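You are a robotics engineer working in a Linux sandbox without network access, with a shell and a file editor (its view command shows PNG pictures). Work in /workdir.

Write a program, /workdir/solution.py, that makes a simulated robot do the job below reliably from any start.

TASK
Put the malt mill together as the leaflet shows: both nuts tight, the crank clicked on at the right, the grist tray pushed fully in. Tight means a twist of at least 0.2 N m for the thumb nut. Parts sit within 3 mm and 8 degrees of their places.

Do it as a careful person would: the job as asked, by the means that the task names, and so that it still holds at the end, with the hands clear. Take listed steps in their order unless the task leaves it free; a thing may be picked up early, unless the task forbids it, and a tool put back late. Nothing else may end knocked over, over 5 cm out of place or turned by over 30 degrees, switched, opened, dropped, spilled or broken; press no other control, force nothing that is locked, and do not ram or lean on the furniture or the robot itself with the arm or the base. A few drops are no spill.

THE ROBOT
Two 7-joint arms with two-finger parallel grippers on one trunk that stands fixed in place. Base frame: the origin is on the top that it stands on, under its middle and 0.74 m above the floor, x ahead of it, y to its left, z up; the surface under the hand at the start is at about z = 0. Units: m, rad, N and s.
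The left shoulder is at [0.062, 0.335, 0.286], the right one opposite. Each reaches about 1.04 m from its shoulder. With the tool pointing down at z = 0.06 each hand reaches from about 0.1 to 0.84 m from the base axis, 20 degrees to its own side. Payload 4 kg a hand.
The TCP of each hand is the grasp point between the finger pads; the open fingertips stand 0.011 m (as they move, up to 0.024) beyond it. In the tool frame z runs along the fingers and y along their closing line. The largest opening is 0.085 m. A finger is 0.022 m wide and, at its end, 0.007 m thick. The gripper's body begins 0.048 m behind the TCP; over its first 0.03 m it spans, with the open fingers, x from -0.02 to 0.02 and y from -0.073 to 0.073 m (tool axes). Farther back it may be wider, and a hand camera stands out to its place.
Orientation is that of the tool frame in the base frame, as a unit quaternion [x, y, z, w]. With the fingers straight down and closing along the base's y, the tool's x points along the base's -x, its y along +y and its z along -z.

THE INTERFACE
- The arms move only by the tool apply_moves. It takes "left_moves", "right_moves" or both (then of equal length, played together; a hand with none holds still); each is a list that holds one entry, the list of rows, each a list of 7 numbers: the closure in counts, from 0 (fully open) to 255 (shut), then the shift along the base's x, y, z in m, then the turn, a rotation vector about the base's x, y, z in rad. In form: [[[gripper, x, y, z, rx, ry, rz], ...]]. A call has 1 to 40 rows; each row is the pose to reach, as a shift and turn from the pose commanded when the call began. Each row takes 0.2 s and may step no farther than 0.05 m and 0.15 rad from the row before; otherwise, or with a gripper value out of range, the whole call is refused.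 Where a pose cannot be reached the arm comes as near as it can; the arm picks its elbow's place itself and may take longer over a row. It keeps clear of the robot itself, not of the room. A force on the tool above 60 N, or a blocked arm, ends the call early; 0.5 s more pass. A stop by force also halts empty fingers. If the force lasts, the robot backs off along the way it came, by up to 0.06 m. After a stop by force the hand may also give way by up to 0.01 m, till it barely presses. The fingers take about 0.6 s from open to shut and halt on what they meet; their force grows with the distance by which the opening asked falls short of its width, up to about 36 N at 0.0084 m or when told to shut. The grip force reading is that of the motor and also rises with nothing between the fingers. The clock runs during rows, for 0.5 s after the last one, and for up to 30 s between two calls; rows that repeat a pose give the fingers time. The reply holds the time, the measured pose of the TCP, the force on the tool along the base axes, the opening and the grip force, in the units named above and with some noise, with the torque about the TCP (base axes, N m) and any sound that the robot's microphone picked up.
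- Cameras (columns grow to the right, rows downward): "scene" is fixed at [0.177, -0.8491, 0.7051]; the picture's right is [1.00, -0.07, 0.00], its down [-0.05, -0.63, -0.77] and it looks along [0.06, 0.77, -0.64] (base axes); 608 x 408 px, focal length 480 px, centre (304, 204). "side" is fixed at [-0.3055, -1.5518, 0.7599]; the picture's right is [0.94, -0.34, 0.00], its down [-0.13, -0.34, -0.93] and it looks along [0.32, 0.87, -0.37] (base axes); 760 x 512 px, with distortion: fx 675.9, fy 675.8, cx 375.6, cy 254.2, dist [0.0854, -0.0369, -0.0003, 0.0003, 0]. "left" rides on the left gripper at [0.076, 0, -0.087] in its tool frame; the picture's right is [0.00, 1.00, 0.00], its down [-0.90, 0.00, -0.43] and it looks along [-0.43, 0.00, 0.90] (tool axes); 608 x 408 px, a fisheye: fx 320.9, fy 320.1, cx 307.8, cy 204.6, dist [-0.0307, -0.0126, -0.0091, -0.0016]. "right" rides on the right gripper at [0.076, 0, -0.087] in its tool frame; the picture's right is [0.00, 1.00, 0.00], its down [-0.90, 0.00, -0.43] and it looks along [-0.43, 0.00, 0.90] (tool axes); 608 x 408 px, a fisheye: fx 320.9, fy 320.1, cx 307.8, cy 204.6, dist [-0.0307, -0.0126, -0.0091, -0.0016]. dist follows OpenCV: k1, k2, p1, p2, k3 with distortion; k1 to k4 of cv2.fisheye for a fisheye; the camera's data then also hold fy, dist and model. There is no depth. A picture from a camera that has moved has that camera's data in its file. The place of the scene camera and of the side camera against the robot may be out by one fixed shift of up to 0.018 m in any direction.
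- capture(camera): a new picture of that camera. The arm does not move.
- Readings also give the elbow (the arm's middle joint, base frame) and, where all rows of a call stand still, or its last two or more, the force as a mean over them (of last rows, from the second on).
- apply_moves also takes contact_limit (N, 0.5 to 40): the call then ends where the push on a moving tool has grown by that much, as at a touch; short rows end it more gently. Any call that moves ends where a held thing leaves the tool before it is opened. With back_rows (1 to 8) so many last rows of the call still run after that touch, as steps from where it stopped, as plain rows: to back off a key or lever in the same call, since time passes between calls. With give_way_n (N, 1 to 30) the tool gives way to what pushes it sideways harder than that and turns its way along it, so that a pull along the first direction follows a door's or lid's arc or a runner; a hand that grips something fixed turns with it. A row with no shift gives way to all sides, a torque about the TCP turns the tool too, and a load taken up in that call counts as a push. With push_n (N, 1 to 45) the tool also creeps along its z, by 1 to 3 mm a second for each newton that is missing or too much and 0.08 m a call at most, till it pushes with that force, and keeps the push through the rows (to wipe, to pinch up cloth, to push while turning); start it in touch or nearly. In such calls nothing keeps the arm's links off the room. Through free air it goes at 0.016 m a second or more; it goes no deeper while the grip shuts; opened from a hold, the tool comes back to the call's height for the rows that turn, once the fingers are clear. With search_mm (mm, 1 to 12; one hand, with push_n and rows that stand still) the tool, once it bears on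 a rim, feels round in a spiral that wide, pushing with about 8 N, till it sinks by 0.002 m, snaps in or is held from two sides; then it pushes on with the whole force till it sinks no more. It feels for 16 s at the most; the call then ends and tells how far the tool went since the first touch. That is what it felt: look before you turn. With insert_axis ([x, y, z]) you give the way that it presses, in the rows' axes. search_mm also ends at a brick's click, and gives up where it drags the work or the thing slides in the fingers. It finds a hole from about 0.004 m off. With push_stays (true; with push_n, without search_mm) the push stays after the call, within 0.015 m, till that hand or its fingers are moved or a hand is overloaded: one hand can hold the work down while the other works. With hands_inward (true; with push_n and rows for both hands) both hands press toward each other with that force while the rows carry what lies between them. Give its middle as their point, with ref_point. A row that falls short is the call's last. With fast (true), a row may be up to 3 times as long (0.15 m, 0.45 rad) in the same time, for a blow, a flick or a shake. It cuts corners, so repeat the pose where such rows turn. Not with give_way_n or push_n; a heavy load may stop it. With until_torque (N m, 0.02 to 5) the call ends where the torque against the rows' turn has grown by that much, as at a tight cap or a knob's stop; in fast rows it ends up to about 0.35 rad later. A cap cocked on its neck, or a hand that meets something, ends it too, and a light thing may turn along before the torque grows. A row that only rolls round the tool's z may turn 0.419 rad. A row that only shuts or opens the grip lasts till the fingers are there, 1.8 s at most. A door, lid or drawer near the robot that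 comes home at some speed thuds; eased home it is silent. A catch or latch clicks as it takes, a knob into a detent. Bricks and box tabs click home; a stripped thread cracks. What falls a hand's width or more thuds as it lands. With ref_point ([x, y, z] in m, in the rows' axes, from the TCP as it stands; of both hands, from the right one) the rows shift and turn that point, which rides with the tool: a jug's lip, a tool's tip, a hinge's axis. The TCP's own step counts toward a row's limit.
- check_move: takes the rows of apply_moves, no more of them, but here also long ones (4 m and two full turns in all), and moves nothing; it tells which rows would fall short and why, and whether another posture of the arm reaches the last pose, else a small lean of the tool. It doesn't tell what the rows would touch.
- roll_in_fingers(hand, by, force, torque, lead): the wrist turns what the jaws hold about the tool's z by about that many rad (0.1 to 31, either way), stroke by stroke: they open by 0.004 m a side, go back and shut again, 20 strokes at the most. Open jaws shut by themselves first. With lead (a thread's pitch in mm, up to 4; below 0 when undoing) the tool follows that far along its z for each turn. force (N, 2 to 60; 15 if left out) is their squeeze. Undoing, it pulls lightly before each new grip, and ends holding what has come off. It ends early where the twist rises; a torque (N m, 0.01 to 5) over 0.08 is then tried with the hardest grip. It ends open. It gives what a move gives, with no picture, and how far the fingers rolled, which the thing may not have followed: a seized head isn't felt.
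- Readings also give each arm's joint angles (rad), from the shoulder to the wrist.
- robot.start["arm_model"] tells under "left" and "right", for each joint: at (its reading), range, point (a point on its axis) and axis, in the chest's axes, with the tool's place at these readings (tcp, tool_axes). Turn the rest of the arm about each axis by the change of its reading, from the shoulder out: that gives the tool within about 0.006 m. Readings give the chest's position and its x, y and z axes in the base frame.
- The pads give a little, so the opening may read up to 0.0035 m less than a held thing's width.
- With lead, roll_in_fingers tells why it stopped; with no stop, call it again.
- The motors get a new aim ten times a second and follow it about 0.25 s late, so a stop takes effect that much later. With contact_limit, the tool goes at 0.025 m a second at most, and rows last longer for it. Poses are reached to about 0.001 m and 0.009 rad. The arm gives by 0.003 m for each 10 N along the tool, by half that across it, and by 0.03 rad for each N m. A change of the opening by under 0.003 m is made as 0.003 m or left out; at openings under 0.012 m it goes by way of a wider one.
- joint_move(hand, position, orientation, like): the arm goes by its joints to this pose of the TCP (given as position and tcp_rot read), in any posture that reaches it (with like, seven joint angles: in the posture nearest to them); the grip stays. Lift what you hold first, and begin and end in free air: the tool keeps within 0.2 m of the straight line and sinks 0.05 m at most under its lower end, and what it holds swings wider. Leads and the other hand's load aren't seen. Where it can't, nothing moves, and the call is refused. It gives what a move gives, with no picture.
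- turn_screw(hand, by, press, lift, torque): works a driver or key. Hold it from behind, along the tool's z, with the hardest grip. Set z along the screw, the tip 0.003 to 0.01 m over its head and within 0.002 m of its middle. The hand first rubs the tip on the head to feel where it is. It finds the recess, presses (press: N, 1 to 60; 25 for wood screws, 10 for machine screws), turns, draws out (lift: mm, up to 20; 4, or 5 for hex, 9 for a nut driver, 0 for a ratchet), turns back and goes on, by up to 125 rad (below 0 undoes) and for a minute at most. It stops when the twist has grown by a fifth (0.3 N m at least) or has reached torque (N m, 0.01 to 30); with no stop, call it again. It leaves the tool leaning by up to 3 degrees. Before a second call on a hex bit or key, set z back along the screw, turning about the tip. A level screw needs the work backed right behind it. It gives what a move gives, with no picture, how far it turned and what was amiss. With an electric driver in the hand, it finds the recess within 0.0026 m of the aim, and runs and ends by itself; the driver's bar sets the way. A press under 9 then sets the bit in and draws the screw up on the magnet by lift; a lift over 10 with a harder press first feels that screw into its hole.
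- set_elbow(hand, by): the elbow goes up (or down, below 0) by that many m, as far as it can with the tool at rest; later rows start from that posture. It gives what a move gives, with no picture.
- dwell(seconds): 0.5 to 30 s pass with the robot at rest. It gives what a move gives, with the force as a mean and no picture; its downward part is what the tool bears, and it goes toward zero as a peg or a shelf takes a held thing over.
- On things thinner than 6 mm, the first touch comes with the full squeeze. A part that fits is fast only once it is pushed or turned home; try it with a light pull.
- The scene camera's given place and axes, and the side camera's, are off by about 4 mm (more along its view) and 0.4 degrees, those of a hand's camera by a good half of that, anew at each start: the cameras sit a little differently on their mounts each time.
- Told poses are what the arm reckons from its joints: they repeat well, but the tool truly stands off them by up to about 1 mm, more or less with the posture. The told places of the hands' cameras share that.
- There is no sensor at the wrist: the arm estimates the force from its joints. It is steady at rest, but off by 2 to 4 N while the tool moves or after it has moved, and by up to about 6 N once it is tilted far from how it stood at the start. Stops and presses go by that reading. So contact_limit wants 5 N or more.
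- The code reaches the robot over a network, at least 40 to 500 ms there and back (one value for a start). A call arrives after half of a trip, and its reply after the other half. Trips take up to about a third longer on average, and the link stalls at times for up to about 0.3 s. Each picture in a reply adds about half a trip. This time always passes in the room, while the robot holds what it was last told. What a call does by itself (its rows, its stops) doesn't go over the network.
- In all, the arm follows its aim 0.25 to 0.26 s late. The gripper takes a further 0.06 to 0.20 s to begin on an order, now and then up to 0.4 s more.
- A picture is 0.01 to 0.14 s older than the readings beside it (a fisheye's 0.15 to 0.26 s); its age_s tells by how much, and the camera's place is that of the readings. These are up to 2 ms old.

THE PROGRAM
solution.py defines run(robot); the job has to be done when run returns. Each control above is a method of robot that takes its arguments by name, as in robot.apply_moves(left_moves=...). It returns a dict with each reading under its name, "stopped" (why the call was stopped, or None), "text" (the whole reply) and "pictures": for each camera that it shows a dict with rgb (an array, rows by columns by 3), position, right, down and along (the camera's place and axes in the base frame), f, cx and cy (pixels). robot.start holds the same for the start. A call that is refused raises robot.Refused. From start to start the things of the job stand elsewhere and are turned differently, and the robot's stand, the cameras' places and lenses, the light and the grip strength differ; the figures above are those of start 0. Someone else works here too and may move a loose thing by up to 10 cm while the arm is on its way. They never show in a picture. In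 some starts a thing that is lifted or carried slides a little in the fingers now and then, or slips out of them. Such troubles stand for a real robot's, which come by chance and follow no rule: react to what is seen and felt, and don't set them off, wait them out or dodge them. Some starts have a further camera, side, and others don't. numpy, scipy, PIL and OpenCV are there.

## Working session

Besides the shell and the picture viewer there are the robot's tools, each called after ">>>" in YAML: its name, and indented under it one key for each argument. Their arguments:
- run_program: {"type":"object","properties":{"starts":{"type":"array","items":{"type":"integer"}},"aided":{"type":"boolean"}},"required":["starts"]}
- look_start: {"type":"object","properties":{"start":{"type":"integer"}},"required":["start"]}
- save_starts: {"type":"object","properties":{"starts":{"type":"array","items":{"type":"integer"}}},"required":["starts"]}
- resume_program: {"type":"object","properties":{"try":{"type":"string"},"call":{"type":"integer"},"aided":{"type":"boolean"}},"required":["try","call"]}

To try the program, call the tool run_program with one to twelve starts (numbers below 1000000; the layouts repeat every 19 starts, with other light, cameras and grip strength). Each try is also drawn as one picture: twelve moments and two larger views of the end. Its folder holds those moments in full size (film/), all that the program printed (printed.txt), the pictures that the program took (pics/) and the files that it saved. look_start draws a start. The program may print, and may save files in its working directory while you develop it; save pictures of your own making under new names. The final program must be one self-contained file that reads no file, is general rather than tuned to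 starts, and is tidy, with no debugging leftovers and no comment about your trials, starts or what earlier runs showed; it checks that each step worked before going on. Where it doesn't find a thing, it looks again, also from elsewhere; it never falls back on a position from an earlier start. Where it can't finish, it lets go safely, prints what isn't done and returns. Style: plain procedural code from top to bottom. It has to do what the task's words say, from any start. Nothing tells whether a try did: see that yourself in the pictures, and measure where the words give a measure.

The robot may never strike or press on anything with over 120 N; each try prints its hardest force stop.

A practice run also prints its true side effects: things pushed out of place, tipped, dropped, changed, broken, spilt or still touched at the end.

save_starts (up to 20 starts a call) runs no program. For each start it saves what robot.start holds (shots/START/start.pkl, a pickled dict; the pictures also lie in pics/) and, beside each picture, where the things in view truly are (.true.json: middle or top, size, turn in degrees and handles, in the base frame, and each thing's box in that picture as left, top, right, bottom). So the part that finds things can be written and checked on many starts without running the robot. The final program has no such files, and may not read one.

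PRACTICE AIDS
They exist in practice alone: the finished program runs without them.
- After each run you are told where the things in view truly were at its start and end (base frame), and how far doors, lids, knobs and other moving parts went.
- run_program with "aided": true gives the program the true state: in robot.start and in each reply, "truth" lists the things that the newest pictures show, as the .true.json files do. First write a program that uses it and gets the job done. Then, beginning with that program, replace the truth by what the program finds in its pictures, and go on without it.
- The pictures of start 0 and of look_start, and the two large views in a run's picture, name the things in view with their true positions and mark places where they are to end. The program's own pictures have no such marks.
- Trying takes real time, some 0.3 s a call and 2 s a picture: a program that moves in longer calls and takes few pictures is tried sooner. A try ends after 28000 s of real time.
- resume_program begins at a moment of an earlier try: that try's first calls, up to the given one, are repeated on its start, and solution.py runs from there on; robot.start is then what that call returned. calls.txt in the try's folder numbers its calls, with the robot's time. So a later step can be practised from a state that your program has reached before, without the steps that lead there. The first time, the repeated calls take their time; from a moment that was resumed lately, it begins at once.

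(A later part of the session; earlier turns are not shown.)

```bash
cd /workdir; cat src/c_vis.py src/d_plan.py
```

```text
# ---------------------------------------------------------------- seeing

def look(hand):
    """A new picture of a hand's camera, with the hand as it stands."""
    view = dict(state["robot"].capture(camera=hand)["pictures"][hand])
    axes = Rotation.from_matrix(np.stack([view["right"], view["down"], view["along"]], 1))
    view.update(hand=hand, told=pose(view["position"], axes.as_rotvec()), tool=tool(hand),
                width=round(reading(hand, "width") / MM))
    view["image"] = cv2.GaussianBlur(view["rgb"].astype(np.float32), (0, 0), 0.6)
    view["fresh"] = np.ones(view["rgb"].shape[:2], np.float32)
    return view


def camera(view):
    return view["told"] @ state["mount"][view["hand"]]


def project(view, points):
    """Pixels of points in the frame of a fisheye camera."""
    radius = np.hypot(points[..., 0], points[..., 1]) + 1e-12
    angle = np.minimum(np.arctan2(radius, points[..., 2]), 1.3)
    scale = angle * np.polyval([*view["dist"][3::-1], 1.0], angle ** 2) / radius
    return np.stack([view["cx"] + view["f"] * scale * points[..., 0],
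                     view["cy"] + view["fy"] * scale * points[..., 1]], -1)


def pixels_of(view, points):
    return project(view, apply(inv(camera(view)), points))


def sample(image, pixels, how=cv2.INTER_LINEAR):
    return cv2.remap(image, pixels.astype(np.float32), None, how, borderMode=cv2.BORDER_REPLICATE)


def in_picture(view, pixels):
    height, width = view["rgb"].shape[:2]
    return (((pixels > 4) & (pixels < [width - 5, height - 5])).all(-1)
            & (np.hypot(pixels[..., 0] - view["cx"], pixels[..., 1] - view["cy"]) < 312))


def hidden(points, eye, planes):
    """Which points have one of these solids between them and the eye."""
    behind = np.zeros(len(points), bool)
    for p in planes:
        height, slope = points @ p[:, :3].T + p[:, 3] + 0.15 * MM, (eye - points) @ p[:, :3].T
        crossing = -height / np.where(abs(slope) < 1e-12, 1e-12, slope)
        behind |= np.where(slope < 0, crossing, 0).max(1).clip(0) < np.where(slope >= 0, crossing, 1).min(1).clip(None, 1)
    return behind


def outline(body, eye):
    """The edge points that a shape shows to an eye at this place in its frame."""
    sight = eye - body["points"]
    grazing = ((sight * body["one"]).sum(1) > 0) != ((sight * body["other"]).sum(1) > 0)
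    index = np.flatnonzero(body["sharp"] | grazing)
    return index[~hidden(body["points"][index], eye, body["planes"])]


def in_sight(view, name, points):
    """Which of these points the view shows, with neither the fingers nor a thing other than the named one before them."""
    eye = camera(view)
    seen = in_picture(view, pixels_of(view, points))
    rays = points - eye[:3, 3]
    rays /= np.linalg.norm(rays, axis=1, keepdims=True)
    others = [(shape(kind_of(other)), T) for other, T in things.items() if other not in (name, "wall")]
    for body, T in others + [(finger_shape(view["width"]), view["tool"])]:
        middle = apply(T, (body["low"] + body["high"]) / 2) - eye[:3, 3]
        near = seen & (middle @ middle - (rays @ middle) ** 2 < ((body["high"] - body["low"]) ** 2).sum() / 4)
        if near.any():
            seen[near] = ~hidden(apply(inv(T), points[near]), (inv(T) @ eye)[:3, 3], body["planes"])
    return seen


def visible(view, name, T):
    """The edge points of a thing at this pose that the view should show."""
    body = shape(kind_of(name))
    index = outline(body, (inv(T) @ camera(view))[:3, 3])
    return index[in_sight(view, name, apply(T, body["points"][index]))]


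def nearest_edges(view, points, along, reach, slack):
    """For points on lines in the camera's frame: the picture's edge within reach pixels, its normal and its weight.

    With slack, all points together are first slid by up to that many pixels to where they meet the most edges."""
    pixels = project(view, points)
    tangent = project(view, points + 1e-4 * along) - pixels
    tangent /= np.linalg.norm(tangent, axis=1, keepdims=True) + 1e-12
    normal = tangent[:, ::-1] * [1, -1]
    offsets = np.arange(-reach - slack - 1, reach + slack + 1.01, 0.5)
    across = pixels[:, None] + offsets[:, None] * normal[:, None]
    profile = sum(sample(view["image"], across + aside * tangent[:, None], cv2.INTER_CUBIC) for aside in (-2, 0, 2)) / 3
    slope = np.linalg.norm(profile[:, 2:] - profile[:, :-2], axis=2)
    before, here, after, offsets = slope[:, :-2], slope[:, 1:-1], slope[:, 2:], offsets[2:-2]
    weight = ((here >= before) & (here > after) & (here > 2.5)) * here / (here + 10) * sample(view["fresh"], across[:, 2:-2])
    each, middle = np.arange(len(points)), np.zeros(len(points))
    if slack:
        slides = np.array([d for d in product(range(-slack, slack + 1), repeat=2) if np.hypot(*d) <= slack])
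        smeared = cv2.GaussianBlur(weight ** 2, (13, 1), 2.0)
        met = smeared[each, (2 * (slides @ normal.T - offsets[0])).round().astype(int)].sum(1)
        middle = normal @ slides[(met * (1 - 0.2 * (slides ** 2).sum(1) / slack ** 2)).argmax()]
    off = offsets - middle[:, None]
    weight *= abs(off) <= reach
    best = (weight * np.exp(-0.5 * (off / (0.6 * reach)) ** 2)).argmax(1)
    before, here, after, weight = (a[each, best] for a in (before, here, after, weight))
    shift = offsets[best] + 0.25 * (before - after) / np.minimum(before - 2 * here + after, -1e-6)
    return pixels + np.where(weight > 0, shift, 0)[:, None] * normal, normal, weight


def adjust(name, views, placed, spread, slack):
    """Tune unknowns, each about spread from 0, till the thing's edges lie on those of the views.

    placed(x, i) gives its pose for view i. Returns x and how well the edges are backed by the pictures (0 to 1)."""
    body, spread = shape(kind_of(name)), np.array(spread)
    x = np.zeros(len(spread))
    for count, reach in enumerate((6, 5, 4, 3, 2)):
        if count in (0, 2):
            seen = [visible(view, name, placed(x, i)) for i, view in enumerate(views)]
        if sum(map(len, seen)) < 12:
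            return x, 0.0
        misses, slopes, weights = [], [], []
        for i, (view, index) in enumerate(zip(views, seen)):
            if len(index):
                to_camera = [inv(camera(view)) @ placed(x + dx, i) for dx in np.eye(len(x) + 1, len(x), -1) * 1e-5]
                points = np.array([apply(T, body["points"][index]) for T in to_camera])
                found, normal, weight = nearest_edges(view, points[0], body["along"][index] @ to_camera[0][:3, :3].T,
                                                      reach, 0 if count else slack)
                miss = ((project(view, points) - found) * normal).sum(-1)
                misses.append(miss[0])
                slopes.append((miss[1:] - miss[0]).T / 1e-5)
                weights.append(weight)
        miss, slope, weight = map(np.concatenate, (misses, slopes, weights))
        trust = weight
        for _ in range(6):
            step = -np.linalg.solve(slope.T @ (slope * trust[:, None]) + np.diag(spread ** -2),
                                    slope.T @ (trust * miss) + x / spread ** 2)
            trust = weight / (1 + ((miss + slope @ step) / (0.25 * reach)) ** 2)
        x = x + step
    return x, float(np.mean(weight * np.exp(-0.5 * ((miss + slope @ step) / 0.7) ** 2)))


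def fit(name, views, T, spread, slack=0, axes=None):
    """The pose near T that fits the views best, and its backing.

    spread tells how far it may shift (m) along and turn (rad) about the given axes, else the base's through T."""
    axes = pose(T[:3, 3]) if axes is None else axes
    free = np.flatnonzero(spread)

    def placed(x, _=0):
        change = np.zeros(6)
        change[free] = x
        return axes @ pose(change[:3], change[3:]) @ inv(axes) @ T

    x, backing = adjust(name, views, placed, np.array(spread)[free], slack)
    return placed(x), backing


def match(name, view, T):
    """How well a view backs a thing's outline at this pose, the picture's upright and level edges counting alike."""
    body, index, to_camera = shape(kind_of(name)), visible(view, name, T), inv(camera(view)) @ T
    if len(index) < 12:
        return 0.0
    points = apply(to_camera, body["points"][index])
    found, normal, weight = nearest_edges(view, points, body["along"][index] @ to_camera[:3, :3].T, 3, 0)
    met = weight * np.exp(-0.5 * (np.linalg.norm(found - project(view, points), axis=1) / 1.3) ** 2)
    return float(np.sqrt(np.prod(met @ normal ** 2 / (normal ** 2).sum(0))))


def calibrate(hand, views):
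    """Work out from views of the frame how the camera sits on this hand, and where the frame is."""
    def mill(x):
        return things["frame"] @ flat(*x[6:10])

    def placed(x, i):
        told = views[i]["told"]
        eye = pose(x[10 + 3 * i:13 + 3 * i]) @ told @ state["mount"][hand] @ pose(x[:3], x[3:6])
        return camera(views[i]) @ inv(eye) @ mill(x)

    spread = [3 * MM] * 3 + [0.005] * 3 + [5 * MM, 5 * MM, 0.1 * MM, 0.02] + [0.05 * MM] * 3 * len(views)
    x, backing = adjust("frame", views, placed, spread, 28)
    state["mount"][hand] = state["mount"][hand] @ pose(x[:3], x[3:6])
    things["frame"] = mill(x)
    return backing


def note_changes(view, before):
    """Mark as fresh only those pixels of a view that differ from an earlier one from the same place."""
    table = apply(flat(*camera(view)[:2, 3]), list(product((-0.2, 0, 0.2), (-0.2, 0, 0.2), [0])))
    warp = cv2.findHomography(pixels_of(before, table), pixels_of(view, table))[0]
    now, then = (np.log(cv2.GaussianBlur(v["image"], (0, 0), 1.0) + 25) for v in (view, before))
    then = cv2.warpPerspective(then, warp, now.shape[1::-1], borderMode=cv2.BORDER_REPLICATE)
    then += np.median(now - then, (0, 1))
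    change = np.maximum(now - cv2.dilate(then, None), cv2.erode(then, None) - now).max(2)
    view["fresh"] = cv2.dilate(np.clip((change - 0.04) / 0.08, 0, 1), None, iterations=2)


def note_known(views, but=None):
    """Mark as fresh only those pixels of the views that do not lie on the edge of a known thing, but for the named one."""
    for view in views:
        view["fresh"][:] = 1
        for name in set(things) - {but}:
            body, index = shape(kind_of(name)), visible(view, name, things[name])
            ends = body["points"][index, None] + np.array([[-2 * MM], [2 * MM]]) * body["along"][index, None]
            cv2.polylines(view["fresh"], pixels_of(view, apply(things[name], ends)).round().astype(np.int32), False, 0, 3)


def edge_map(name, views, xs, ys, z):
    """The fresh edges that the views agree on in the plane at this height, as six terms to be weighed by terms_for."""
    grid = np.stack([*np.meshgrid(xs, ys, indexing="ij"), np.full((len(xs), len(ys)), z)], -1)
    total, count = 0, 0.4
    for view in views:
        sight, pixels = camera(view)[:3, 3] - grid, pixels_of(view, grid)
        slant = (sight[..., :1] - 1j * sight[..., 1:2]) / np.maximum(sight[..., 2:], 0.05)
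        blur = np.clip(0.4 * CELL * view["f"] / max(sight[0, 0, 2], 0.1), 0.5, 3)
        image = np.log(sample(cv2.GaussianBlur(view["image"], (0, 0), blur), pixels) + 25)
        seen = in_sight(view, name, grid[::2, ::2].reshape(-1, 3)).reshape(grid[::2, ::2].shape[:2])
        seen = cv2.erode(np.kron(seen, np.ones((2, 2), np.float32)), None)[:len(xs), :len(ys), None]
        edges = ((cv2.Sobel(image, -1, 1, 0) - 1j * cv2.Sobel(image, -1, 0, 1)) ** 2).mean(2, keepdims=True)
        edges *= seen * sample(view["fresh"], pixels)[..., None] / (abs(edges) + 0.02)
        total, count = total + edges * np.dstack([np.ones_like(slant), slant, slant ** 2]), count + seen
    return cv2.GaussianBlur((total / count).astype(np.complex64).view(np.float32), (0, 0), 0.6)


def terms_for(direction):
    """The weights that turn an edge map into the strength of the edges along this direction."""
    level, up = (direction[0] + 1j * direction[1]) / np.linalg.norm(direction), direction[2] / np.linalg.norm(direction)
    return np.complex64([level ** 2, -2 * up * level, up ** 2]).view(np.float32)


def candidates(name, lying, views, area, yaws, count, lift=0.0):
    """Scored poses in the area (x from, to, y from, to) at which the thing matches the views' edges best.

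    Each pose in lying is turned by the yaws and raised by up to lift, and gives that count of them."""
    @lru_cache(None)
    def strength(*direction):
        return (100 * space @ terms_for(direction)).clip(-100, 100).astype(np.int16).ravel()

    body, marks, lengths, found = shape(kind_of(name)), [], [], []
    for rest in lying:
        index = outline(body, apply(inv(rest), (0, 0, 2.0)))
        level = 1 - (body["along"][index] @ rest[2, :3]) ** 2
        index = index[np.argsort(-level * np.random.default_rng(0).uniform(0.3, 1, len(index)))[:100]]
        marks.append((apply(rest, body["points"][index]) / [CELL, CELL, LAYER], body["along"][index] @ rest[:3, :3].T))
        lengths.append(level.sum())
    every, lifts = np.vstack([points for points, _ in marks]), round(lift / LAYER) + 1
    rim = int(np.hypot(every[:, 0], every[:, 1]).max()) + 2
    xs, ys = (np.arange(low - rim * CELL, high + rim * CELL, CELL) for low, high in (area[:2], area[2:]))
    layers = {int(layer) + up for layer in set(every[:, 2].round()) for up in range(lifts)}
    space = np.zeros((max(layers) + 2, len(xs), len(ys), 6), np.float32)
    for layer in layers:
        space[layer] = edge_map(name, views, xs, ys, layer * LAYER)
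    for rest, (points, along), length in zip(lying, marks, lengths):
        scores = np.zeros((len(yaws), lifts * len(xs) * len(ys)), np.int16)
        for score, yaw in zip(scores, yaws):
            turn = flat(0, 0, 0, yaw)
            starts = (apply(turn, points).round().astype(int) + [rim, rim, 0]) @ [len(ys), 1, len(xs) * len(ys)]
            directions = (3 * apply(turn, along)).round()
            for start, direction in zip(starts, directions * np.sign(directions @ [1, 10, 100])[:, None]):
                score += strength(*direction)[start:start + len(score)]
        scores = scores.reshape(-1, lifts, len(xs), len(ys))[..., :-2 * rim, :-2 * rim]
        best = scores.max(0)
        for _ in range(count):
            up, i, j = np.unravel_index(best.argmax(), best.shape)
            T = flat(xs[i + rim], ys[j + rim], up * LAYER, yaws[scores[:, up, i, j].argmax()]) @ rest
            found.append((best[up, i, j] / 100 / (along[:, :2] ** 2).sum() * np.sqrt(length / max(lengths)), T))
            best[:, max(0, i - 5):i + 6, max(0, j - 5):j + 6] = -100
    return found


# ---------------------------------------------------------------- choosing a hand and a grasp

X, Y, Z = np.eye(3)

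# kind -> where the fingers may close on it: point, direction, width, room to spare as they come, how far their tips
# reach beyond the point (all in mm), and how much less that hold is liked
PINCHES = {
    "roller": [((0, y, 0), (np.cos(a), 0, np.sin(a)), 34, 20, 9, abs(a) + abs(y) / 40) for y in (0, 20, -20) for a in (0, 0.4, -0.4)]
              + [((0, y, 0), X, 12, 20, 6, 2) for y in (42, -43)],
    "plate": [((0, 0, 50), Y, 40, 18, 8, 0), ((0, 0, 45), Y, 40, 18, 8, 0.1), ((0, 0, 18), Y, 71.2, 13, 8, 0.3)]
             + [((0, y, z), X, 5.4, 20, 6, 0.8) for y, z in ((0, 48), (28, 20), (-28, 20))],
    "cap": [((0, 0, 9), X, 62, 14, 6.8, 0)] + [((x, 0, 9), Y, 18, 18, 6.8, 1 + abs(x) / 50) for x in (0, 20, -20)]
           + [((x, 0, 6), Z, 12, 18, 5, 1.5) for x in (0, 20, -20)],
    "nut": [((0, 0, 9), (np.cos(a), np.sin(a), 0), 25, 18, 6.5, 0) for a in np.arange(6) * PI / 6]
           + [((0, 0, 7), Z, 14, 18, 6, 1.5)],
    "hopper": [((x, 0, 76), X, 2, 20, 10, 0) for x in (44, -44)]
              + [((x, y, 77), Y, 2, 20, 9, 0.3 + abs(x) / 100) for x in (0, 22, -22) for y in (61, -61)]
              + [((x, y, 2.3), Z, 4.6, 12, 6, 1.2) for x in (10, -10) for y in (42, -42)]
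              + [((0, y, 2.3), X, 36, 18, 5, 1) for y in (40, -40)],
    "guard": [((0, 0, 20), (np.cos(a), np.sin(a), 0), 16, 22, 9, 0) for a in np.arange(6) * PI / 6]
             + [((x, y, 1.5), Z, 3, 16, 5, 1.5) for x, y in ((37, 0), (-37, 0), (0, 55), (0, -55))],
    "crank": [((60, -42, 0), (np.cos(a), 0, np.sin(a)), 21.4, 18, 5.5, abs(a)) for a in (0, 0.2, -0.2)]
             + [((36, -17, 0), Y, 7, 18, 5, 1.5), ((0, -11, 0), Y, 21.8, 18, 5, 2)],
    "tray": [((-58, 0, 25), Y, 8, 20, 11, 0), ((0, 0, 30), Y, 58.4, 18, 12, 0.3), ((44, 0, 32), X, 2.5, 20, 10, 0.5),
             ((-36, 0, 20), Z, 40, 18, 8, 1.5)],
}

# kind -> the turns after which it lies still on the table, besides upright
FALLEN = {"plate": [Y * PI / 2, X * PI / 2, X * PI], "cap": [X * PI / 2], "nut": [Y * PI / 2, X * PI],
          "hopper": [Y * 1.16, X * 1.36, X * PI], "guard": [Y * 2.53, X * 2.69], "crank": [X * PI],
          "tray": [X * PI / 2, -X * PI / 2, Y * PI / 2, X * PI]}


def on_table(name, turn):
    """A part after this turn, set on the table with its middle over the origin."""
    low, high = bounds(name, pose(turn=turn))
    return pose((*-(low + high)[:2] / 2, -low[2]), turn)


def rests(name):
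    """The poses in which a part lies on the table, the upright one first."""
    return [on_table(name, turn) for turn in [0 * Z] + FALLEN.get(kind_of(name), [])]


def righted(name, T):
    """Of the poses that look the same as this one, the most upright."""
    same = {"roller": [pose(turn=Y * a) for a in np.arange(48) * PI / 24], "cap": [pose((0, 0, 11.9 * MM), PI * X)]}
    return max([T] + [T @ turn for turn in same.get(kind_of(name), [])], key=lambda at: at[2, 2])


@lru_cache(None)
def grasps(kind):
    """The ways to hold a part, in its own frame: each pinch from all round, also less deep and with less gape."""
    ways = []
    for (at, across, width, spare, beyond, cost), sign in product(PINCHES[kind], (1, -1)):
        y = sign * np.array(across, float)
        x = np.cross(Z, y) if abs(y[2]) < 0.9 else X
        T = pose(np.array(at) * MM)
        T[:3, :3] = np.stack([x, y, np.cross(x, y)], 1) / [np.linalg.norm(x), 1, np.linalg.norm(x)]
        ways += [{"tool": T @ pose(turn=Y * angle) @ flat(0, 0, (beyond - less) * MM - fingertip(width * MM)),
                  "width": width * MM, "open": round(width + gape), "cost": cost + less / 10 + (gape < spare)}
                 for angle, less, gape in product(np.arange(32) * PI / 16, (0, 4), (spare, 7))]
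    return ways


def off_table(way, T):
    """The grasp of a part at this pose, raised till the fingertips clear the table; None if that would spoil it."""
    tips = apply(T @ way["tool"], hand_shape(round(way["width"] / MM))["skin"])
    by = max(0.0, 1.5 * MM - tips[:, 2].min())
    return {**way, "tool": inv(T) @ raised(T @ way["tool"], by), "cost": way["cost"] + 20 * by} if by < 0.012 else None


def backed(T, by):
    return T @ flat(0, 0, -by)


def lifted(hand, T, load):
    """Where the tool goes from a grasp: straight up, or back along its axis where that leaves more room."""
    return max(raised(T, 0.03), raised(backed(T, 0.05), 0.01), key=lambda end: min(0, room(hand, end, load)))


def hand_fits(poses, width_mm, name):
    """Whether the hand, opened that wide, is clear of the table and of all things but the named one at these poses."""
    body = hand_shape(width_mm)
    return all(apply(T, body["skin"])[:, 2].min() > 0.8 * MM and clearance(body, T, [name], 0.01) > 0.8 * MM for T in poses)


def plans(name, T, goals):
    """Hands, grasps and goals (of these pairs of pose and cost) for a part at T that leave room, the easiest first."""
    def upright(way, row):
        return row[:3] @ way["tool"][:3, 2] < -0.42

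    @lru_cache(None)
    def over_table(i, *row):
        hand = apply(ways[i]["tool"], hand_shape(round(ways[i]["width"] / MM) + 4)["skin"])
        return upright(ways[i], np.array(row)) and (hand @ row[:3]).min() + row[3] > 0.8 * MM

    @lru_cache(None)
    def comes_in(i):
        poses, width = [backed(T @ ways[i]["tool"], by) for by in (0, 0.02, 0.05, 0.09)], ways[i]["open"]
        return (all(gap(hand_shape(width), at, shape(kind_of(name)), T, 0.01) > 0.8 * MM for at in poses)
                and hand_fits(poses, width, name))

    ways, options = list(filter(None, (off_table(way, T) for way in grasps(kind_of(name)) if upright(way, T[2])))), []
    rows = [tuple(goal[2].round(5)) for goal, _ in goals]
    for (i, way), hand in product(enumerate(ways), SIDE):
        take = T @ way["tool"]
        cost = way["cost"] + strain(hand, take) + strain(hand, backed(take, 0.09)) + 0.05 * (hand != state["busy"])
        for (goal, extra), row in zip(goals, rows):
            if cost < np.inf and over_table(i, *row):
                put = goal @ way["tool"]
                lean = np.arccos(min(1, -max(take[2, 2], put[2, 2])))
                options.append((cost + extra + lean + strain(hand, put), i, hand, goal))
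    options.sort(key=lambda option: option[0])
    for _, i, hand, goal in islice((option for option in options if option[0] < np.inf and comes_in(option[1])), 3000):
        put = goal @ ways[i]["tool"]
        if hand_fits([backed(put, by) for by in (0, 0.02, 0.06)], round(ways[i]["width"] / MM) + 4, name):
            yield hand, ways[i], goal


def choose(name, goals, off, onward=None):
    """The easiest hand, grasp and goal for taking a part to a goal by way of this shift off it, or None.

    With onward goals, only a goal will do from which the part could be taken on to one of those."""
    refused, leads_on = [], {}
    for hand, way, goal in plans(name, things[name], goals):
        take, put = things[name] @ way["tool"], goal @ way["tool"]
        ends = np.array([take, put])[:, :3, :3]
        if len(refused) > 60:
            break
        if any(hand == other and abs(ends - those)[both].max() < 0.15 for other, those, both in refused):
            continue
        if id(goal) not in leads_on:
            leads_on[id(goal)] = onward is None or any(plans(name, goal, onward))
        if not leads_on[id(goal)]:
            continue
        use(hand)
        hover, above, load = backed(take, 0.09), flat(*off) @ put, {**way, "name": name}
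        there = arc(hand, tool(hand), hover, twist_now(hand)) + line(hover, take)
        if not (feasible(hand, there) and route(hand, tool(hand), hover, twist=twist_now(hand))):
            refused.append((hand, ends, [0]))
        elif not (feasible(hand, there + arc(hand, take, above, twist_of(hand, take)) + line(above, put))
                  and route(hand, lifted(hand, take, load), above, load, twist_of(hand, take))
                  and route(hand, backed(put, 0.07), parked(hand), twist=twist_of(hand, put))):
            refused.append((hand, ends, [0, 1]))
        else:
            return hand, way, goal
    return None


def free_spots(name):
    """Poses on the free table, each with its cost, where a part may be put or left to tip over for a better grasp."""
    places = [flat(x, y) for x, y in product(np.arange(0.16, 0.5, 0.03), np.arange(-0.36, 0.37, 0.03))]
    away = [distance(T, things[name]) for T in places]
    costs = [abs(T[1, 3]) + abs(T[0, 3] - 0.28) - 10 * clearance(shape("nut"), T, [name], 0.11) + way / 2 + (way < 0.05)
             for T, way in zip(places, away)]
    best = []
    for i in np.argsort(costs):
        if len(best) < 4 and all(distance(places[i], places[j]) > 0.1 for j in best):
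            best.append(i)
    lying = [(rest, 2 * np.linalg.norm(turn_of(rest))) for rest in rests(name)]
    lying += [(raised(rest, 8 * MM), cost + 1.5) for rest, cost in lying[:2]]
    lying += [(on_table(name, 0.7 * axis), 4) for axis in (X, Y)]
    spots = [(places[i] @ flat(0, 0, 0, yaw) @ rest, costs[i] + abs(yaw) / 10 + cost)
             for i, yaw, (rest, cost) in product(best, np.arange(-4, 4) * PI / 4, lying)]
    return [(T, cost) for T, cost in spots if clearance(shape(kind_of(name)), T, [name]) > 0.01]
```

```bash
cd /workdir; cat src/e_find.py
```

```text
# ---------------------------------------------------------------- finding things

LYING = [4 * MM, 4 * MM, 0, 0, 0, 0.08]
ASKEW = [4 * MM, 4 * MM, 4 * MM, 0.08, 0.08, 0.08]
YELLOW = {"cap": (0.4, 1), "nut": (0.4, 1), "rack": (0.4, 1), "plate": (0, 0.8), "roller": (0, 0.4)}
STANDS = {"roller": "cradle", "plate": "rack"}
SURE = {"roller": 0.28, "crank": 0.38, "guard": 0.36, "hopper": 0.42, "tray": 0.45, "plate": 0.45, "nut": 0.48}
TILTS = [tilt * np.array([np.cos(a), np.sin(a), 0]) for tilt in np.linspace(0, PI, 13)
         for a in np.linspace(0, 2 * PI, max(1, 4 * round(5 * np.sin(tilt))), endpoint=False)]


def square(point, half):
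    return point[0] - half, point[0] + half, point[1] - half, point[1] + half


def yellow_share(name, views, T):
    """How much of the top of a thing at this pose has the colour of brass, copper or wood."""
    points = apply(T, shape(kind_of(name))["points"])
    top = points[points[:, 2] > points[:, 2].max() - 3 * MM]
    top = 0.7 * top + 0.3 * top.mean(0)
    colours = []
    for view in views:
        pixels = pixels_of(view, top[in_sight(view, name, top)]).round().astype(int)
        colours += [view["rgb"][v, u] / 1.0 for u, v in pixels]
    return np.mean([red > 1.25 * blue + 10 for red, _, blue in colours] or 0)


def plausible(name, views, T):
    """Whether a part at this pose would keep out of the table and of the other things, and has its colour."""
    kind, points = kind_of(name), apply(T, shape(kind_of(name))["points"])
    sunk = min(gaps(points, shape(kind_of(other)), at, 0).min() for other, at in things.items()
               if other not in (name, STANDS.get(kind), "trunk", "leaflet"))
    least, most = YELLOW.get(kind, (0, 1))
    return sunk > -3.5 * MM and points[:, 2].min() > -1.8 * MM and least <= yellow_share(name, views, T) <= most


def lies_still(name, T):
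    """Whether a part at this pose has its middle over the places where it touches the table or other things."""
    body, near = shape(kind_of(name)), 3.5 * MM
    points = apply(T, body["skin"])
    touches = [points[points[:, 2] < 2 * MM]]
    for other, at in things.items():
        corners = apply(at, shape(kind_of(other))["skin"])
        touches += [points[gaps(points, shape(kind_of(other)), at, near) < near], corners[gaps(corners, body, T, near) < near]]
    touches = np.float32(np.vstack(touches)[:, :2] / MM)
    return (len(touches) > 0 and points[:, 2].min() > -2 * MM
            and cv2.pointPolygonTest(cv2.convexHull(touches), points.mean(0)[:2] / MM, True) > -6)


def best_first(found):
    return sorted(found, key=lambda hit: -hit[0])


def distinct(name, found, apart):
    """Of scored poses, the best first, those that differ from every better one by at least that much."""
    kept = []
    for score, T in best_first(found):
        marks = np.vstack([bounds(name, T), apply(T, shape(kind_of(name))["points"].mean(0))])
        if all(np.abs(marks - other).max() > apart for other in kept):
            kept.append(marks)
            yield score, T


def search(name, views, area, lying, count=8):
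    """The places in an area where the views may show a part that lies in one of these ways, as (merit, pose)."""
    found = []
    for score, T in candidates(name, lying, views, area, np.arange(0, 2 * PI, 0.1), count):
        T, backing = fit(name, views, T, LYING)
        found.append((score * backing, T))
    return best_first(found)


def overview(hand, shift=0.0):
    """Tool poses high over a hand's half of the table."""
    return [aim((x - shift, (y - shift) * SIDE[hand], 0.36), SIDE[hand] * PI / 2)
            for x, y in ((0.34, 0.34), (0.42, 0.15), (0.25, -0.03))]


def look_from(hand, choices):
    """One picture for each list of tool poses, from the first of them that the hand can get to."""
    use(hand)
    set_fingers(hand, OPEN)
    views = []
    for poses in choices:
        for T in poses:
            way = strain(hand, T) < 0.5 and room(hand, T) > 0.02 and clear_way(hand, T)
            if way:
                play(hand, way)
                views.append(look(hand))
                break
    return views


def look_round(point, away):
    """Pictures of a point from three sides and about that far away."""
    def facing(yaw, height, share):
        at = point + share * ([0.3, 0, point[2]] - point) + height * Z
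        lean = np.cross(-Z, (point - at) / np.linalg.norm(point - at))
        return pose(at, lean) @ aim((0, 0, 0), yaw)

    hand = min(SIDE, key=lambda hand: abs(np.hypot(*(point - shoulder(hand))[:2]) - 0.42) - 0.06 * (hand == state["busy"]))
    return look_from(hand, [[facing(SIDE[hand] * (yaw + aside), away + more, share) for share, more, aside
                             in product((0, 0.25, 0.5), (0, 0.06, 0.14), (0, 0.6, -0.6))] for yaw in (0.5, 2.3, 4.1)])


def find_frame(views):
    """Note where the frame stands, and with it the fixed things around; returns whether the views show it."""
    fits = [fit("frame", views, T, LYING)
            for _, T in candidates("frame", [np.eye(4)], views, (0.2, 0.5, -0.25, 0.25), (-0.1, 0, 0.1), 3)]
    T = max(fits, key=lambda found: found[1])[0]
    if sum(fit("frame", [view], T, LYING, 4)[1] > 0.35 for view in views) >= 2:
        things.update(frame=T, wall=T, pipework=T)
    return "frame" in things


def find_leaflet(views):
    """Note where the leaflet stands behind the frame."""
    def best(found, slack):
        fits = [(score, *fit("leaflet", views, T, [0.02, 0.02, 0, 0, 0, 0.05], slack)) for score, T in found]
        return best_first([(score * backing, T) for score, T, backing in fits])[0][1]

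    x, y = things["frame"][:2, 3]
    area = x + 0.07, x + 0.18, y - 0.15, y + 0.15
    T = best(candidates("leaflet", [np.eye(4)], views, area, np.linspace(-0.2, 0.2, 21), 12), 14)
    things["leaflet"] = best([(1, T @ flat(dx, 0)) for dx in np.arange(-0.016, 0.041, 0.008)], 0)


def find_parts(views):
    """Note where the parts lie as they were laid out, the roller on its cradle and the plate in its rack."""
    y = things["frame"][1, 3]
    for name in ("hopper", "tray", "guard", "roller", "crank", "rack", "cap 1", "cap 2", "nut 1", "nut 2"):
        rest = raised(rests(name)[0], 5.5 * MM * (name == "roller"))
        for merit, T in search(name, views, (0.04, 0.64, y - 0.42, y + 0.45), [rest]):
            if merit > 0.12 and name not in things and plausible(name, views, T):
                things[name] = T
        if name == "roller" and name in things:
            things["cradle"] = raised(things[name], -rest[2, 3])
        if name == "rack" and name in things:
            things["plate"] = raised(things[name], 4 * MM)


def survey():
    """Find the mill and its parts, and learn how each hand's camera sits."""
    for hand in SIDE:
        bearing, radius, _, twist = polar(hand, tool(hand), twist_now(hand))[:4]
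        move(hand, from_polar(hand, bearing, min(radius, 0.36), 0.42, twist, 0, 0))
    for shift in (0.0, 0.04, -0.04):
        high = {}
        for hand in SIDE:
            use(hand)
            by_joints(hand, raised(overview(hand, shift)[0], 0.02))
            high[hand] = look_from(hand, [[T] for T in overview(hand, shift)])
        views = high["left"] + high["right"]
        if find_frame(views):
            break
    else:
        raise Stuck("the mill's frame was not found")
    find_leaflet(views)
    for hand in ("right", "left"):
        close = look_from(hand, [[things["frame"] @ flat(0, 0, 0, SIDE[hand] * yaw) @ aim((0.014, 0, z)) for z in (0.175, 0.2)]
                                 for yaw in (0, 2.1, 4.2)])
        calibrate(hand, high[hand][1:] + close)
    find_leaflet(views)
    find_parts(views)
    state.update({"overview": views, "laid out": dict(things)})


def freshness(name, views, T):
    """The share of the edges of a thing at this pose that fall on fresh pixels."""
    points = shape(kind_of(name))["points"]
    pixels = [pixels_of(view, apply(T, points[visible(view, name, T)])).round().astype(int) for view in views]
    return np.mean([view["fresh"][v, u] for view, those in zip(views, pixels) for u, v in those] or not views)


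def look_again():
    """The first overview taken anew, fresh only where it has changed. Parts that were knocked about are noted anew."""
    views = []
    for before in sorted(state["overview"], key=lambda view: view["hand"] != state["busy"]):
        for view in look_from(before["hand"], [[before["tool"]]]):
            note_changes(view, before)
            views.append(view)
    moved = [name for name, T in things.items() if kind_of(name) in PINCHES and T[2, 3] < 0.06
             and freshness(name, views, T) > 0.6]
    for name, was in [(name, things.pop(name)) for name in moved]:
        for merit, T in search(name, views, square(was[:, 3], 0.2), [flat(*-was[:2, 3]) @ was] + rests(name), 3):
            if merit > 0.1 and name not in things and plausible(name, views, T):
                things[name] = T
    return views


def rounds_for(name):
    """Ever new sets of views over the table, fresh where a missing part may show in them."""
    if name in state["laid out"]:
        first = box(*((bounds(name, state["laid out"][name]) / MM + [[-5], [5]]).T.ravel()))
        views = look_again()
        for view in views:
            cv2.fillConvexPoly(view["fresh"], cv2.convexHull(pixels_of(view, first).round().astype(np.int32)), 1)
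        yield views
    for shift in (0.04, -0.04):
        views = [view for hand in SIDE for view in look_from(hand, [[T] for T in overview(hand, shift)])]
        note_known(views)
        yield views


def closely(name, far, last, middle, half, lift):
    """The merit and the pose of a part within half of this place and up to lift above the table, however it leans.

    Close views show its edges; the far ones bear out that it did not lie there at first. It was last known at last."""
    def rated(T, spread):
        T, backing = fit(name, views, T, spread)
        T = righted(name, T)
        liking, free = (1, fit(name, views, T, ASKEW)[0]) if spread is LYING else (0.85 + 0.05 * T[2, 2], T)
        liking *= 1 if lies_still(name, free) else 0.7
        return plausible(name, views, T) * liking * backing * freshness(name, far, T), T

    views, area, level = look_round(middle, 0.13), square(middle, half), rests(name)
    if not views:
        return 0, None
    note_known(views)
    lying = [T for _, T in search(name, views, area, level, 2)]
    found = candidates(name, level + [on_table(name, turn) for turn in TILTS], views, area, np.arange(0, 2 * PI, 0.14), 1, lift)
    leaning = lying[:3] + [T for _, T in found[:len(level)] + list(islice(distinct(name, found[len(level):], 4 * MM), 24))]
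    if last is not None and last[2, 3] > 0.06 and np.hypot(*(last[:2, 3] - middle[:2])) < half:
        leaning += [raised(last, by) @ pose(turn=turn) for by in np.arange(-0.048, 0.013, 0.006)
                    for turn in product((0, 0.1, -0.1), (0, 0.1, -0.1), [0])]
    leaning = [rated(fit(name, views, T, ASKEW, 6)[0], ASKEW) for T in leaning]
    finalists = [(T, LYING) for _, T in islice(distinct(name, [rated(T, LYING) for T in lying], MM), 2)]
    finalists += [(T, ASKEW) for _, T in islice(distinct(name, leaning, 2 * MM), 4)]
    if kind_of(name) == "nut":
        finalists += [(T @ pose((0, 0, 18 * MM), PI * X), spread) for T, spread in finalists if abs(T[2, 2]) < 0.9]
    finalists += [(T, LYING) for other, T in state["laid out"].items() if other == name and distance(T, pose(middle)) < 0.05]
    found = []
    for T, spread in finalists:
        things[name] = T
        note_known(views, name)
        del things[name]
        found.append(rated(T, spread))
    return best_first(found)[0]


def suspects(name, views):
    """The likeliest few places of a part on the table, and the mill: each as its middle, half its width and its height."""
    found = [(merit, T) for merit, T in search(name, views, (0.0, 0.7, -0.6, 0.6), rests(name), 4)
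             if merit > 0.005 and all(gap(shape(kind_of(name)), T, shape(kind), things[kind], 0) > -0.01
                                      for kind in ("wall", "pipework"))]
    places = [(merit, bounds(name, T).mean(0), 0.03, 0.025) for merit, T in islice(distinct(name, found, 0.04), 3)]
    top = max(bounds(kind, things[kind])[1, 2] for kind in ("frame", "hopper") if kind in things)
    return [place[1:] for place in best_first(places + [(0.06, apply(things["frame"], (0, 0, top - 0.04)), 0.07, top)])]


def find_again(name):
    """Look over the table for a part that is not where it was, and make sure of it from close by."""
    last, sure, best = things.pop(name, None), SURE.get(kind_of(name), 0.55), (0, None)
    for views in rounds_for(name):
        for place in suspects(name, views):
            if best[0] < 0.8 * sure:
                best = best_first([best, closely(name, views, last, *place)])[0]
        if best[0] > 0.5 * sure:
            things[name] = best[1]
            return
    raise Stuck("it was not found")
```

```bash
cd /workdir; cat src/f_job.py
```

```text
# ---------------------------------------------------------------- taking and putting

IN_HAND = [1.5 * MM, 0.8 * MM, 1.5 * MM, 0.015, 0.05, 0.015]
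SEATED = [2 * MM, 2 * MM, 1.5 * MM, 0.03, 0.03, 0.03]


def push(hand, end, way, beyond=0.012, limit=10):
    """Go slowly to a pose and beyond it along a direction, till the tool meets something; returns how far it is short."""
    move(hand, flat(*way * beyond) @ end, 0.005, contact_limit=limit)
    return (end - tool(hand))[:3, 3] @ way


def frame_shift(view):
    """How this hand last saw the frame stand against its noted pose, which makes up for the arm's own small error."""
    T, backing = fit("frame", [view], things["frame"], [1.2 * MM, 1.2 * MM, 0.5 * MM, 0, 0, 0.004], 6)
    if backing > 0.3:
        state["shift"][view["hand"]] = T @ inv(things["frame"])
    return state["shift"][view["hand"]]


def pick(name, hand, way):
    """Look at a part from where the hand comes in, and lift it."""
    set_fingers(hand, OPEN)
    travel(hand, backed(things[name] @ way["tool"], 0.09))
    round_on_top = kind_of(name) == "nut" and abs(things[name][2, 2]) > 0.9
    T, backing = fit(name, [look(hand)], things[name], LYING[:5] + [0 if round_on_top else 0.08], 12)
    if backing < 0.55 * min(0.42, SURE.get(kind_of(name), 0.55)):
        raise Stuck("it is not where it was")
    things[name], grip = T, T @ way["tool"]
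    set_fingers(hand, way["open"] * MM)
    move(hand, backed(grip, 0.04))
    if push(hand, grip, grip[:3, 2], 0) > 3 * MM:
        raise Stuck("the fingers met something on their way down")
    set_fingers(hand, 0)
    if not max(way["width"] / 2, way["width"] - 4 * MM) < reading(hand, "width") < way["width"] + 3 * MM:
        raise Stuck("the fingers did not close on it as they should")
    missed = (inv(grip) @ tool(hand))[:3, 3] * [1, 0, 1]
    state["load"] = {**way, "name": name, "from": T, "tool": way["tool"] @ pose(missed)}
    move(hand, lifted(hand, tool(hand), state["load"]), 0.015)
    check_hold(hand)


def drag(name):
    """Press on a part with shut fingers, and draw it away from the things that hem it in."""
    def room_after(shift):
        return clearance(shape(kind_of(name)), flat(*shift) @ things[name], [name], 0.06)

    points = apply(things[name], shape(kind_of(name))["points"])
    top, least = points[points[:, 2] > points[:, 2].max() - 2 * MM].mean(0), min(0, room_after(0 * X)) - 2 * MM
    shifts = [apply(flat(0, 0, 0, yaw), 0.06 * X) for yaw in np.arange(16) * PI / 8]
    shifts = [shift for shift in shifts if all(room_after(shift * share) > least for share in np.linspace(0.1, 1, 7))]
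    shifts.sort(key=lambda shift: np.linalg.norm(top + shift - 0.25 * X) - 3 * room_after(shift))
    for shift, pitch, yaw, hand in product(shifts[:4], (0, 0.3, -0.3, 0.6, -0.6, 0.85), np.arange(8) * PI / 4, SIDE):
        T = aim(top + 8 * MM * abs(np.sin(pitch)) * Z, yaw, pitch) @ flat(0, 0, -fingertip(0))
        poses = [backed(raised(T, 0.012), 0.07), raised(T, 0.012), T, flat(*shift / 2) @ T, flat(*shift) @ T]
        if all(strain(hand, at) < 0.5 for at in poses) and hand_fits(poses + [backed(poses[1], 0.03)], 0, name):
            use(hand)
            set_fingers(hand, 0)
            way = clear_way(hand, poses[0])
            if way and feasible(hand, way + line(poses[0], T) + line(T, poses[-1])):
                travel(hand, poses[0])
                move(hand, poses[1])
                push(hand, T, -Z, 0.005)
                move(hand, raised(tool(hand), -1.2 * MM))
                move(hand, flat(*shift) @ tool(hand), 0.004, contact_limit=20)
                move(hand, backed(raised(tool(hand), 0.01), 0.06))
                return
    raise Stuck("no hand can take it")


def take(name, goals, off):
    """Pick a part up in a way that serves for one of the goals, after shifting or turning it over if need be.

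    Returns the hand and the goal."""
    for count in range(7):
        plan = choose(name, goals, off)
        if plan:
            pick(name, *plan[:2])
            return plan[0], plan[2]
        spots, up = free_spots(name), 0.03 * Z
        straighter = [spot for spot in spots if spot[0][2, 2] > things[name][2, 2] + 0.3]
        plan = (count % 2 == 0 and choose(name, spots, up, goals)
                or straighter and (choose(name, straighter, up) or choose(name, spots, up, straighter))
                or choose(name, spots, up))
        if plan:
            pick(name, *plan[:2])
            set_down(plan[0], plan[2])
        else:
            drag(name)
        if not plan or not any(np.allclose(plan[2][2], rest[2]) for rest in rests(name)):
            find_again(name)
    raise Stuck("no grasp serves for its seat")


def in_hand(name, view):
    """The merit and the pose of the load by this view; it may have slid down or swung between the fingers."""
    found, pinch = [], apply(inv(things[name]), view["tool"][:3, 3])
    for down, swing in product((0, 3, 6, 9), (0, 0.12, -0.12)):
        T = raised(view["tool"] @ pose(turn=swing * Y) @ inv(view["tool"]) @ things[name], -down * MM)
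        T = fit(name, [view], T, IN_HAND, 10, view["tool"])[0]
        slide = apply(T, pinch) - view["tool"][:3, 3]
        found.append((match(name, view, T) - abs(swing) - np.linalg.norm(slide * [15, 15, 4]), T))
    return best_first(found)[0]


def bring(hand, goal, off):
    """Carry the load to this shift off its goal, and line it up by sight; returns the tool's pose at the goal."""
    load, name = state["load"], state["load"]["name"]
    travel(hand, flat(*off) @ goal @ load["tool"])
    for _ in range(3):
        view = look(hand)
        merit, T = in_hand(name, view)
        if merit > 0.25:
            things[name], load["tool"] = T, inv(T) @ view["tool"]
        end = frame_shift(view) @ goal @ load["tool"]
        near = distance(tool(hand), flat(*off) @ end) < 3 * MM
        settle(hand, flat(*off) @ end)
        check_hold(hand)
        if near:
            break
    return end


def insert(hand, goal, off, beyond=0.012):
    """Lead the load to its goal from this shift off it; where it catches, feel for the way in, then look again."""
    way = -off / np.linalg.norm(off)
    for _ in range(3):
        end = bring(hand, goal, off)
        short = push(hand, end, way, beyond)
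        check_hold(hand)
        if short > 2.5 * MM:
            play(hand, [tool(hand)] * 2, search_mm=3, push_n=10, insert_axis=way.tolist())
            check_hold(hand)
        short = (end - tool(hand))[:3, 3] @ way
        if short < 2.5 * MM:
            return
        move(hand, flat(*off + way * short) @ tool(hand), 0.015)
    raise Stuck("it does not go in")


def release(hand, away=None):
    """Open the fingers as far as there is room, and draw them back by this shift or else along their own axis."""
    load, T = state["load"], tool(hand)
    things[load["name"]], state["load"] = T @ inv(load["tool"]), None
    poses, least = [backed(T, by) for by in (0, 0.02, 0.06)], round(load["width"] / MM) + 4
    set_fingers(hand, MM * next((mm for mm in range(load["open"], least, -2) if hand_fits(poses, mm, load["name"])), least))
    move(hand, backed(T, 0.07) if away is None else flat(*away) @ T, 0.02)


def set_down(hand, spot):
    name = state["load"]["name"]
    push(hand, bring(hand, spot, 0.03 * Z), -Z)
    release(hand)
    things[name] = spot


def sits(name, T, goal):
    return np.abs(bounds(name, T) - bounds(name, goal)).max() < 3 * MM


def check_seat(hand, name, goal):
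    """Look at a part that was let go, and make sure that it sits on its seat."""
    set_fingers(hand, OPEN)
    view = look(hand)
    things[name], backing = fit(name, [view], goal, SEATED, 8)
    if backing < 0.25 or not sits(name, things[name], frame_shift(view) @ goal):
        raise Stuck("it does not sit on its seat")
    things[name] = goal


# ---------------------------------------------------------------- the steps of the leaflet

# kind -> (its seats in the frame in mm, its turns there, the height from which it is lowered)
SEATS = {"roller": ([(0, 0, 91.5)], [0], 0.04), "plate": ([(21, 0, 68)], [0, PI], 0.045),
         "cap": ([(0, 40, 98), (0, -40, 98)], [0, PI], 0.042),
         "nut": ([(-21, 40, 116), (-21, -40, 116)], np.arange(8) * PI / 4, 0.024),
         "hopper": ([(21, 0, 110)], [0, PI], 0.028), "guard": ([(21, 0, 174)], [0, PI], 0.034)}


def lower_in(name):
    """Lower a part onto a free seat of its kind."""
    places, yaws, height = SEATS[kind_of(name)]
    twins = [T for other, T in things.items() if other != name and kind_of(other) == kind_of(name)]
    goals = [things["frame"] @ flat(*np.array(at) * MM, yaw) for at, yaw in product(places, yaws)]
    goals = [T for T in goals if all(distance(T, twin) > 0.015 for twin in twins)]
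    if kind_of(name) == "cap":
        goals += [T @ pose((0, 0, 11.9 * MM), PI * X) for T in goals if abs(things[name][2, 2]) < 0.5]
    if not any(sits(name, things[name], goal) for goal in goals):
        hand, goal = take(name, [(T, 0) for T in goals], height * Z)
        insert(hand, goal, height * Z)
        release(hand)
        check_seat(hand, name, goal)


def spin(hand, angle, sink=0.0):
    """Let the tool sink a little along its axis, then roll it clockwise about that axis."""
    axis = tool(hand)[:3, 2]
    call("apply_moves", **{f"{hand}_moves": [[[state["closure"][hand], *(axis * sink).tolist(), *(axis * a).tolist()]
                                              for a in np.linspace(0, angle, int(abs(angle) / 0.38) + 2)]]})


def tighten(name):
    """Run a nut down its stud with a light grip, turn on till its twist is felt, and give it a firm last twist."""
    hand, (x, y, z) = state["busy"], things[name][:3, 3]
    T = from_polar(hand, *polar(hand, aim((x, y, z + 3 * MM + fingertip(0.025))))[:3], 0, 0, 0)
    set_fingers(hand, OPEN)
    travel(hand, raised(T, 0.06))
    T[:2, 3] = fit(name, [look(hand)], things[name], [1.5 * MM, 1.5 * MM, 0, 0, 0, 0], 8)[0][:2, 3]
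    set_fingers(hand, 0.035)
    if push(hand, T, -Z, 0) > 3 * MM:
        raise Stuck("the fingers met something on their way down")
    spin(hand, -2.2)
    for _ in range(8):
        set_fingers(hand, 0.021)
        spin(hand, 4.4)
        set_fingers(hand, 0.035)
        spin(hand, -4.4, 0.7 * MM)
    for _ in range(5):
        stopped = call("roll_in_fingers", hand=hand, by=4.0, force=60, torque=0.25, lead=1.0)["stopped"]
        state["closure"][hand] = closure_for(0.038)
        if "twist" in (stopped or ""):
            break
        spin(hand, -2.2 - SIDE[hand] * reading(hand, "joint angles")[6])
    else:
        raise Stuck("it does not come tight")
    call("roll_in_fingers", hand=hand, by=1.0, force=60, torque=0.42, lead=1.0)
    move(hand, raised(tool(hand), 0.07), 0.02)
    check_seat(hand, name, things["frame"] @ flat(*(inv(things["frame"]) @ things[name])[:2, 3], 0.11))


def on_shaft(angle):
    """The crank's pose on the shaft; at angle 0 it hangs straight down."""
    return things["frame"] @ pose((0, -0.055, 0.0915), (0, PI / 2 + angle, 0))


def click_on(name):
    """Push the crank onto the roller's shaft till it clicks."""
    way = things["frame"][:3, 1]
    hand, goal = take(name, [(on_shaft(level + angle), abs(angle) / 2)
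                             for level, angle in product((PI / 2, -PI / 2), (0, 0.2, -0.2))], -0.032 * way)
    state["readings"].pop("heard", None)
    insert(hand, goal, -0.032 * way)
    for limit in (20, 26, 32):
        if "snap" not in state["readings"].get("heard", ""):
            push(hand, tool(hand), way, 0.04, limit)
    if "snap" not in state["readings"].get("heard", ""):
        move(hand, flat(*-0.035 * way) @ tool(hand), 0.005, contact_limit=20)
        raise Stuck("it does not click")
    release(hand, (0, -0.05, 0.01))
    things[name] = on_shaft(0)


def let_hang(name):
    """Bring the crank's handle straight under the shaft, as the leaflet shows it."""
    def round_handle(angle):
        return aim(apply(on_shaft(angle), (0.06, -0.045, 0)), PI / 2, 0.55) @ flat(0, 0, 0.005 - fingertip(0.022))

    hand, before, lead = "right", flat(0, -0.05, 0.02), 0.0
    use(hand)
    set_fingers(hand, OPEN)
    travel(hand, before @ round_handle(0))
    for allowed in (0.045, 0.045, 0.06, 0.06, 0.09, 0.13, 0.3):
        view = look(hand)
        T, backing = max((fit(name, [view], on_shaft(angle), [MM, 2 * MM, MM, 0, 0.1, 0], 6, on_shaft(0))
                          for angle in np.linspace(-0.6, 0.6, 13)), key=lambda found: found[1])
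        angle = turn_of(inv(on_shaft(0)) @ T)[1]
        if backing < 0.22:
            break
        if abs(angle) < allowed:
            return
        lead = np.clip(lead - np.copysign(0.035, angle), -0.1, 0.1)
        set_fingers(hand, 0.045)
        move(hand, before @ round_handle(angle))
        move(hand, round_handle(angle), 0.005, contact_limit=10)
        set_fingers(hand, 0.022)
        move(hand, round_handle(lead), 0.005)
        set_fingers(hand, 0.045)
        move(hand, before @ round_handle(0), 0.02)
        set_fingers(hand, OPEN)
    raise Stuck("it does not hang on the shaft")


def slide_in(name):
    """Set the tray into the frame's opening."""
    off = -0.072 * things["frame"][:3, 0]
    hand, goal = take(name, [(things["frame"] @ flat(-0.027, 0, 0.01), 0)], off)
    insert(hand, goal, off, 0)
    push(hand, tool(hand), -Z, 0.018)
    release(hand, (-0.03, 0, 0.04))


def push_home(name):
    """Push the tray in with shut fingers till it stops."""
    hand, way = state["busy"], things["frame"][:3, 0]
    T = things["frame"] @ aim((-0.0795, 0, 0.016), 0, 0.2) @ flat(0, 0, -fingertip(0))
    set_fingers(hand, 0)
    travel(hand, flat(*-0.045 * way) @ T)
    short = push(hand, T, way, limit=12)
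    move(hand, flat(-0.04, 0, 0.03) @ T, 0.02)
    check_seat(hand, name, things["frame"] @ flat(0.001, 0, 0.004))
    if short > 2 * MM:
        raise Stuck("it stopped short")


STEPS = [(lower_in, "roller"), (lower_in, "plate"), (lower_in, "cap 1"), (lower_in, "cap 2"),
         (lower_in, "nut 1"), (tighten, "nut 1"), (lower_in, "nut 2"), (tighten, "nut 2"),
         (lower_in, "hopper"), (lower_in, "guard"), (click_on, "crank"), (let_hang, "crank"),
         (slide_in, "tray"), (push_home, "tray")]


def put_aside(hand):
    """Set the load down on a free spot or where it came from; if the hand can get to neither, right under it."""
    load, name = state["load"], state["load"]["name"]
    for spot, _ in sorted(free_spots(name) + [(load["from"], 1)], key=lambda spot: spot[1]):
        put = spot @ load["tool"]
        if (strain(hand, put) < 1 and hand_fits([put, backed(put, 0.06)], round(load["width"] / MM) + 4, name)
                and clear_way(hand, raised(put, 0.03))):
            return set_down(hand, spot)
    push(hand, tool(hand), -Z, bounds(name, things[name])[0, 2] + 0.01)
    release(hand)


def free_hand():
    """Put aside what the busy hand holds, or else open it and draw it back."""
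    hand = state["busy"]
    if state["load"]:
        put_aside(hand)
    else:
        set_fingers(hand, min(OPEN, reading(hand, "width") + 0.01))
        if room(hand, tool(hand)) < 0.02:
            move(hand, backed(tool(hand), 0.05), 0.02)


def persist(step, name):
    """Do a step; where it goes wrong, free the hand, look for the part if it is still loose, and begin again."""
    for attempt in range(14):
        try:
            if attempt:
                free_hand()
            if attempt > 1 or abs(reading(state["busy"], "joint angles")[4]) > 1.8:
                park(state["busy"])
            if name not in things or (attempt and step in (lower_in, click_on, slide_in)):
                find_again(name)
            return step(name)
        except Stuck as trouble:
            print(f"{name}: {trouble}")
    raise Stuck(f"the {name} could not be put on")


def clear_hands():
    """Let go of everything, and take both hands out to the sides."""
    for action, *arguments in ((free_hand,), (park, "left"), (park, "right")):
        try:
            action(*arguments)
        except (Stuck, state["robot"].Refused) as trouble:
            print(trouble)


def run(robot):
    things.clear()
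    things["trunk"] = np.eye(4)
    state.update(robot=robot, readings=dict(robot.start), busy=None, load=None,
                 mount={hand: np.eye(4) for hand in SIDE}, shift={hand: np.eye(4) for hand in SIDE},
                 closure={hand: closure_for(robot.start[f"{hand}_width"]) for hand in SIDE})
    steps = list(STEPS)
    try:
        survey()
        while steps:
            persist(*steps[0])
            steps.pop(0)
        print("The mill is put together.")
    except (Stuck, robot.Refused) as trouble:
        print(f"Not done ({trouble}):", ", ".join(dict.fromkeys(name for _, name in steps)))
    clear_hands()
```

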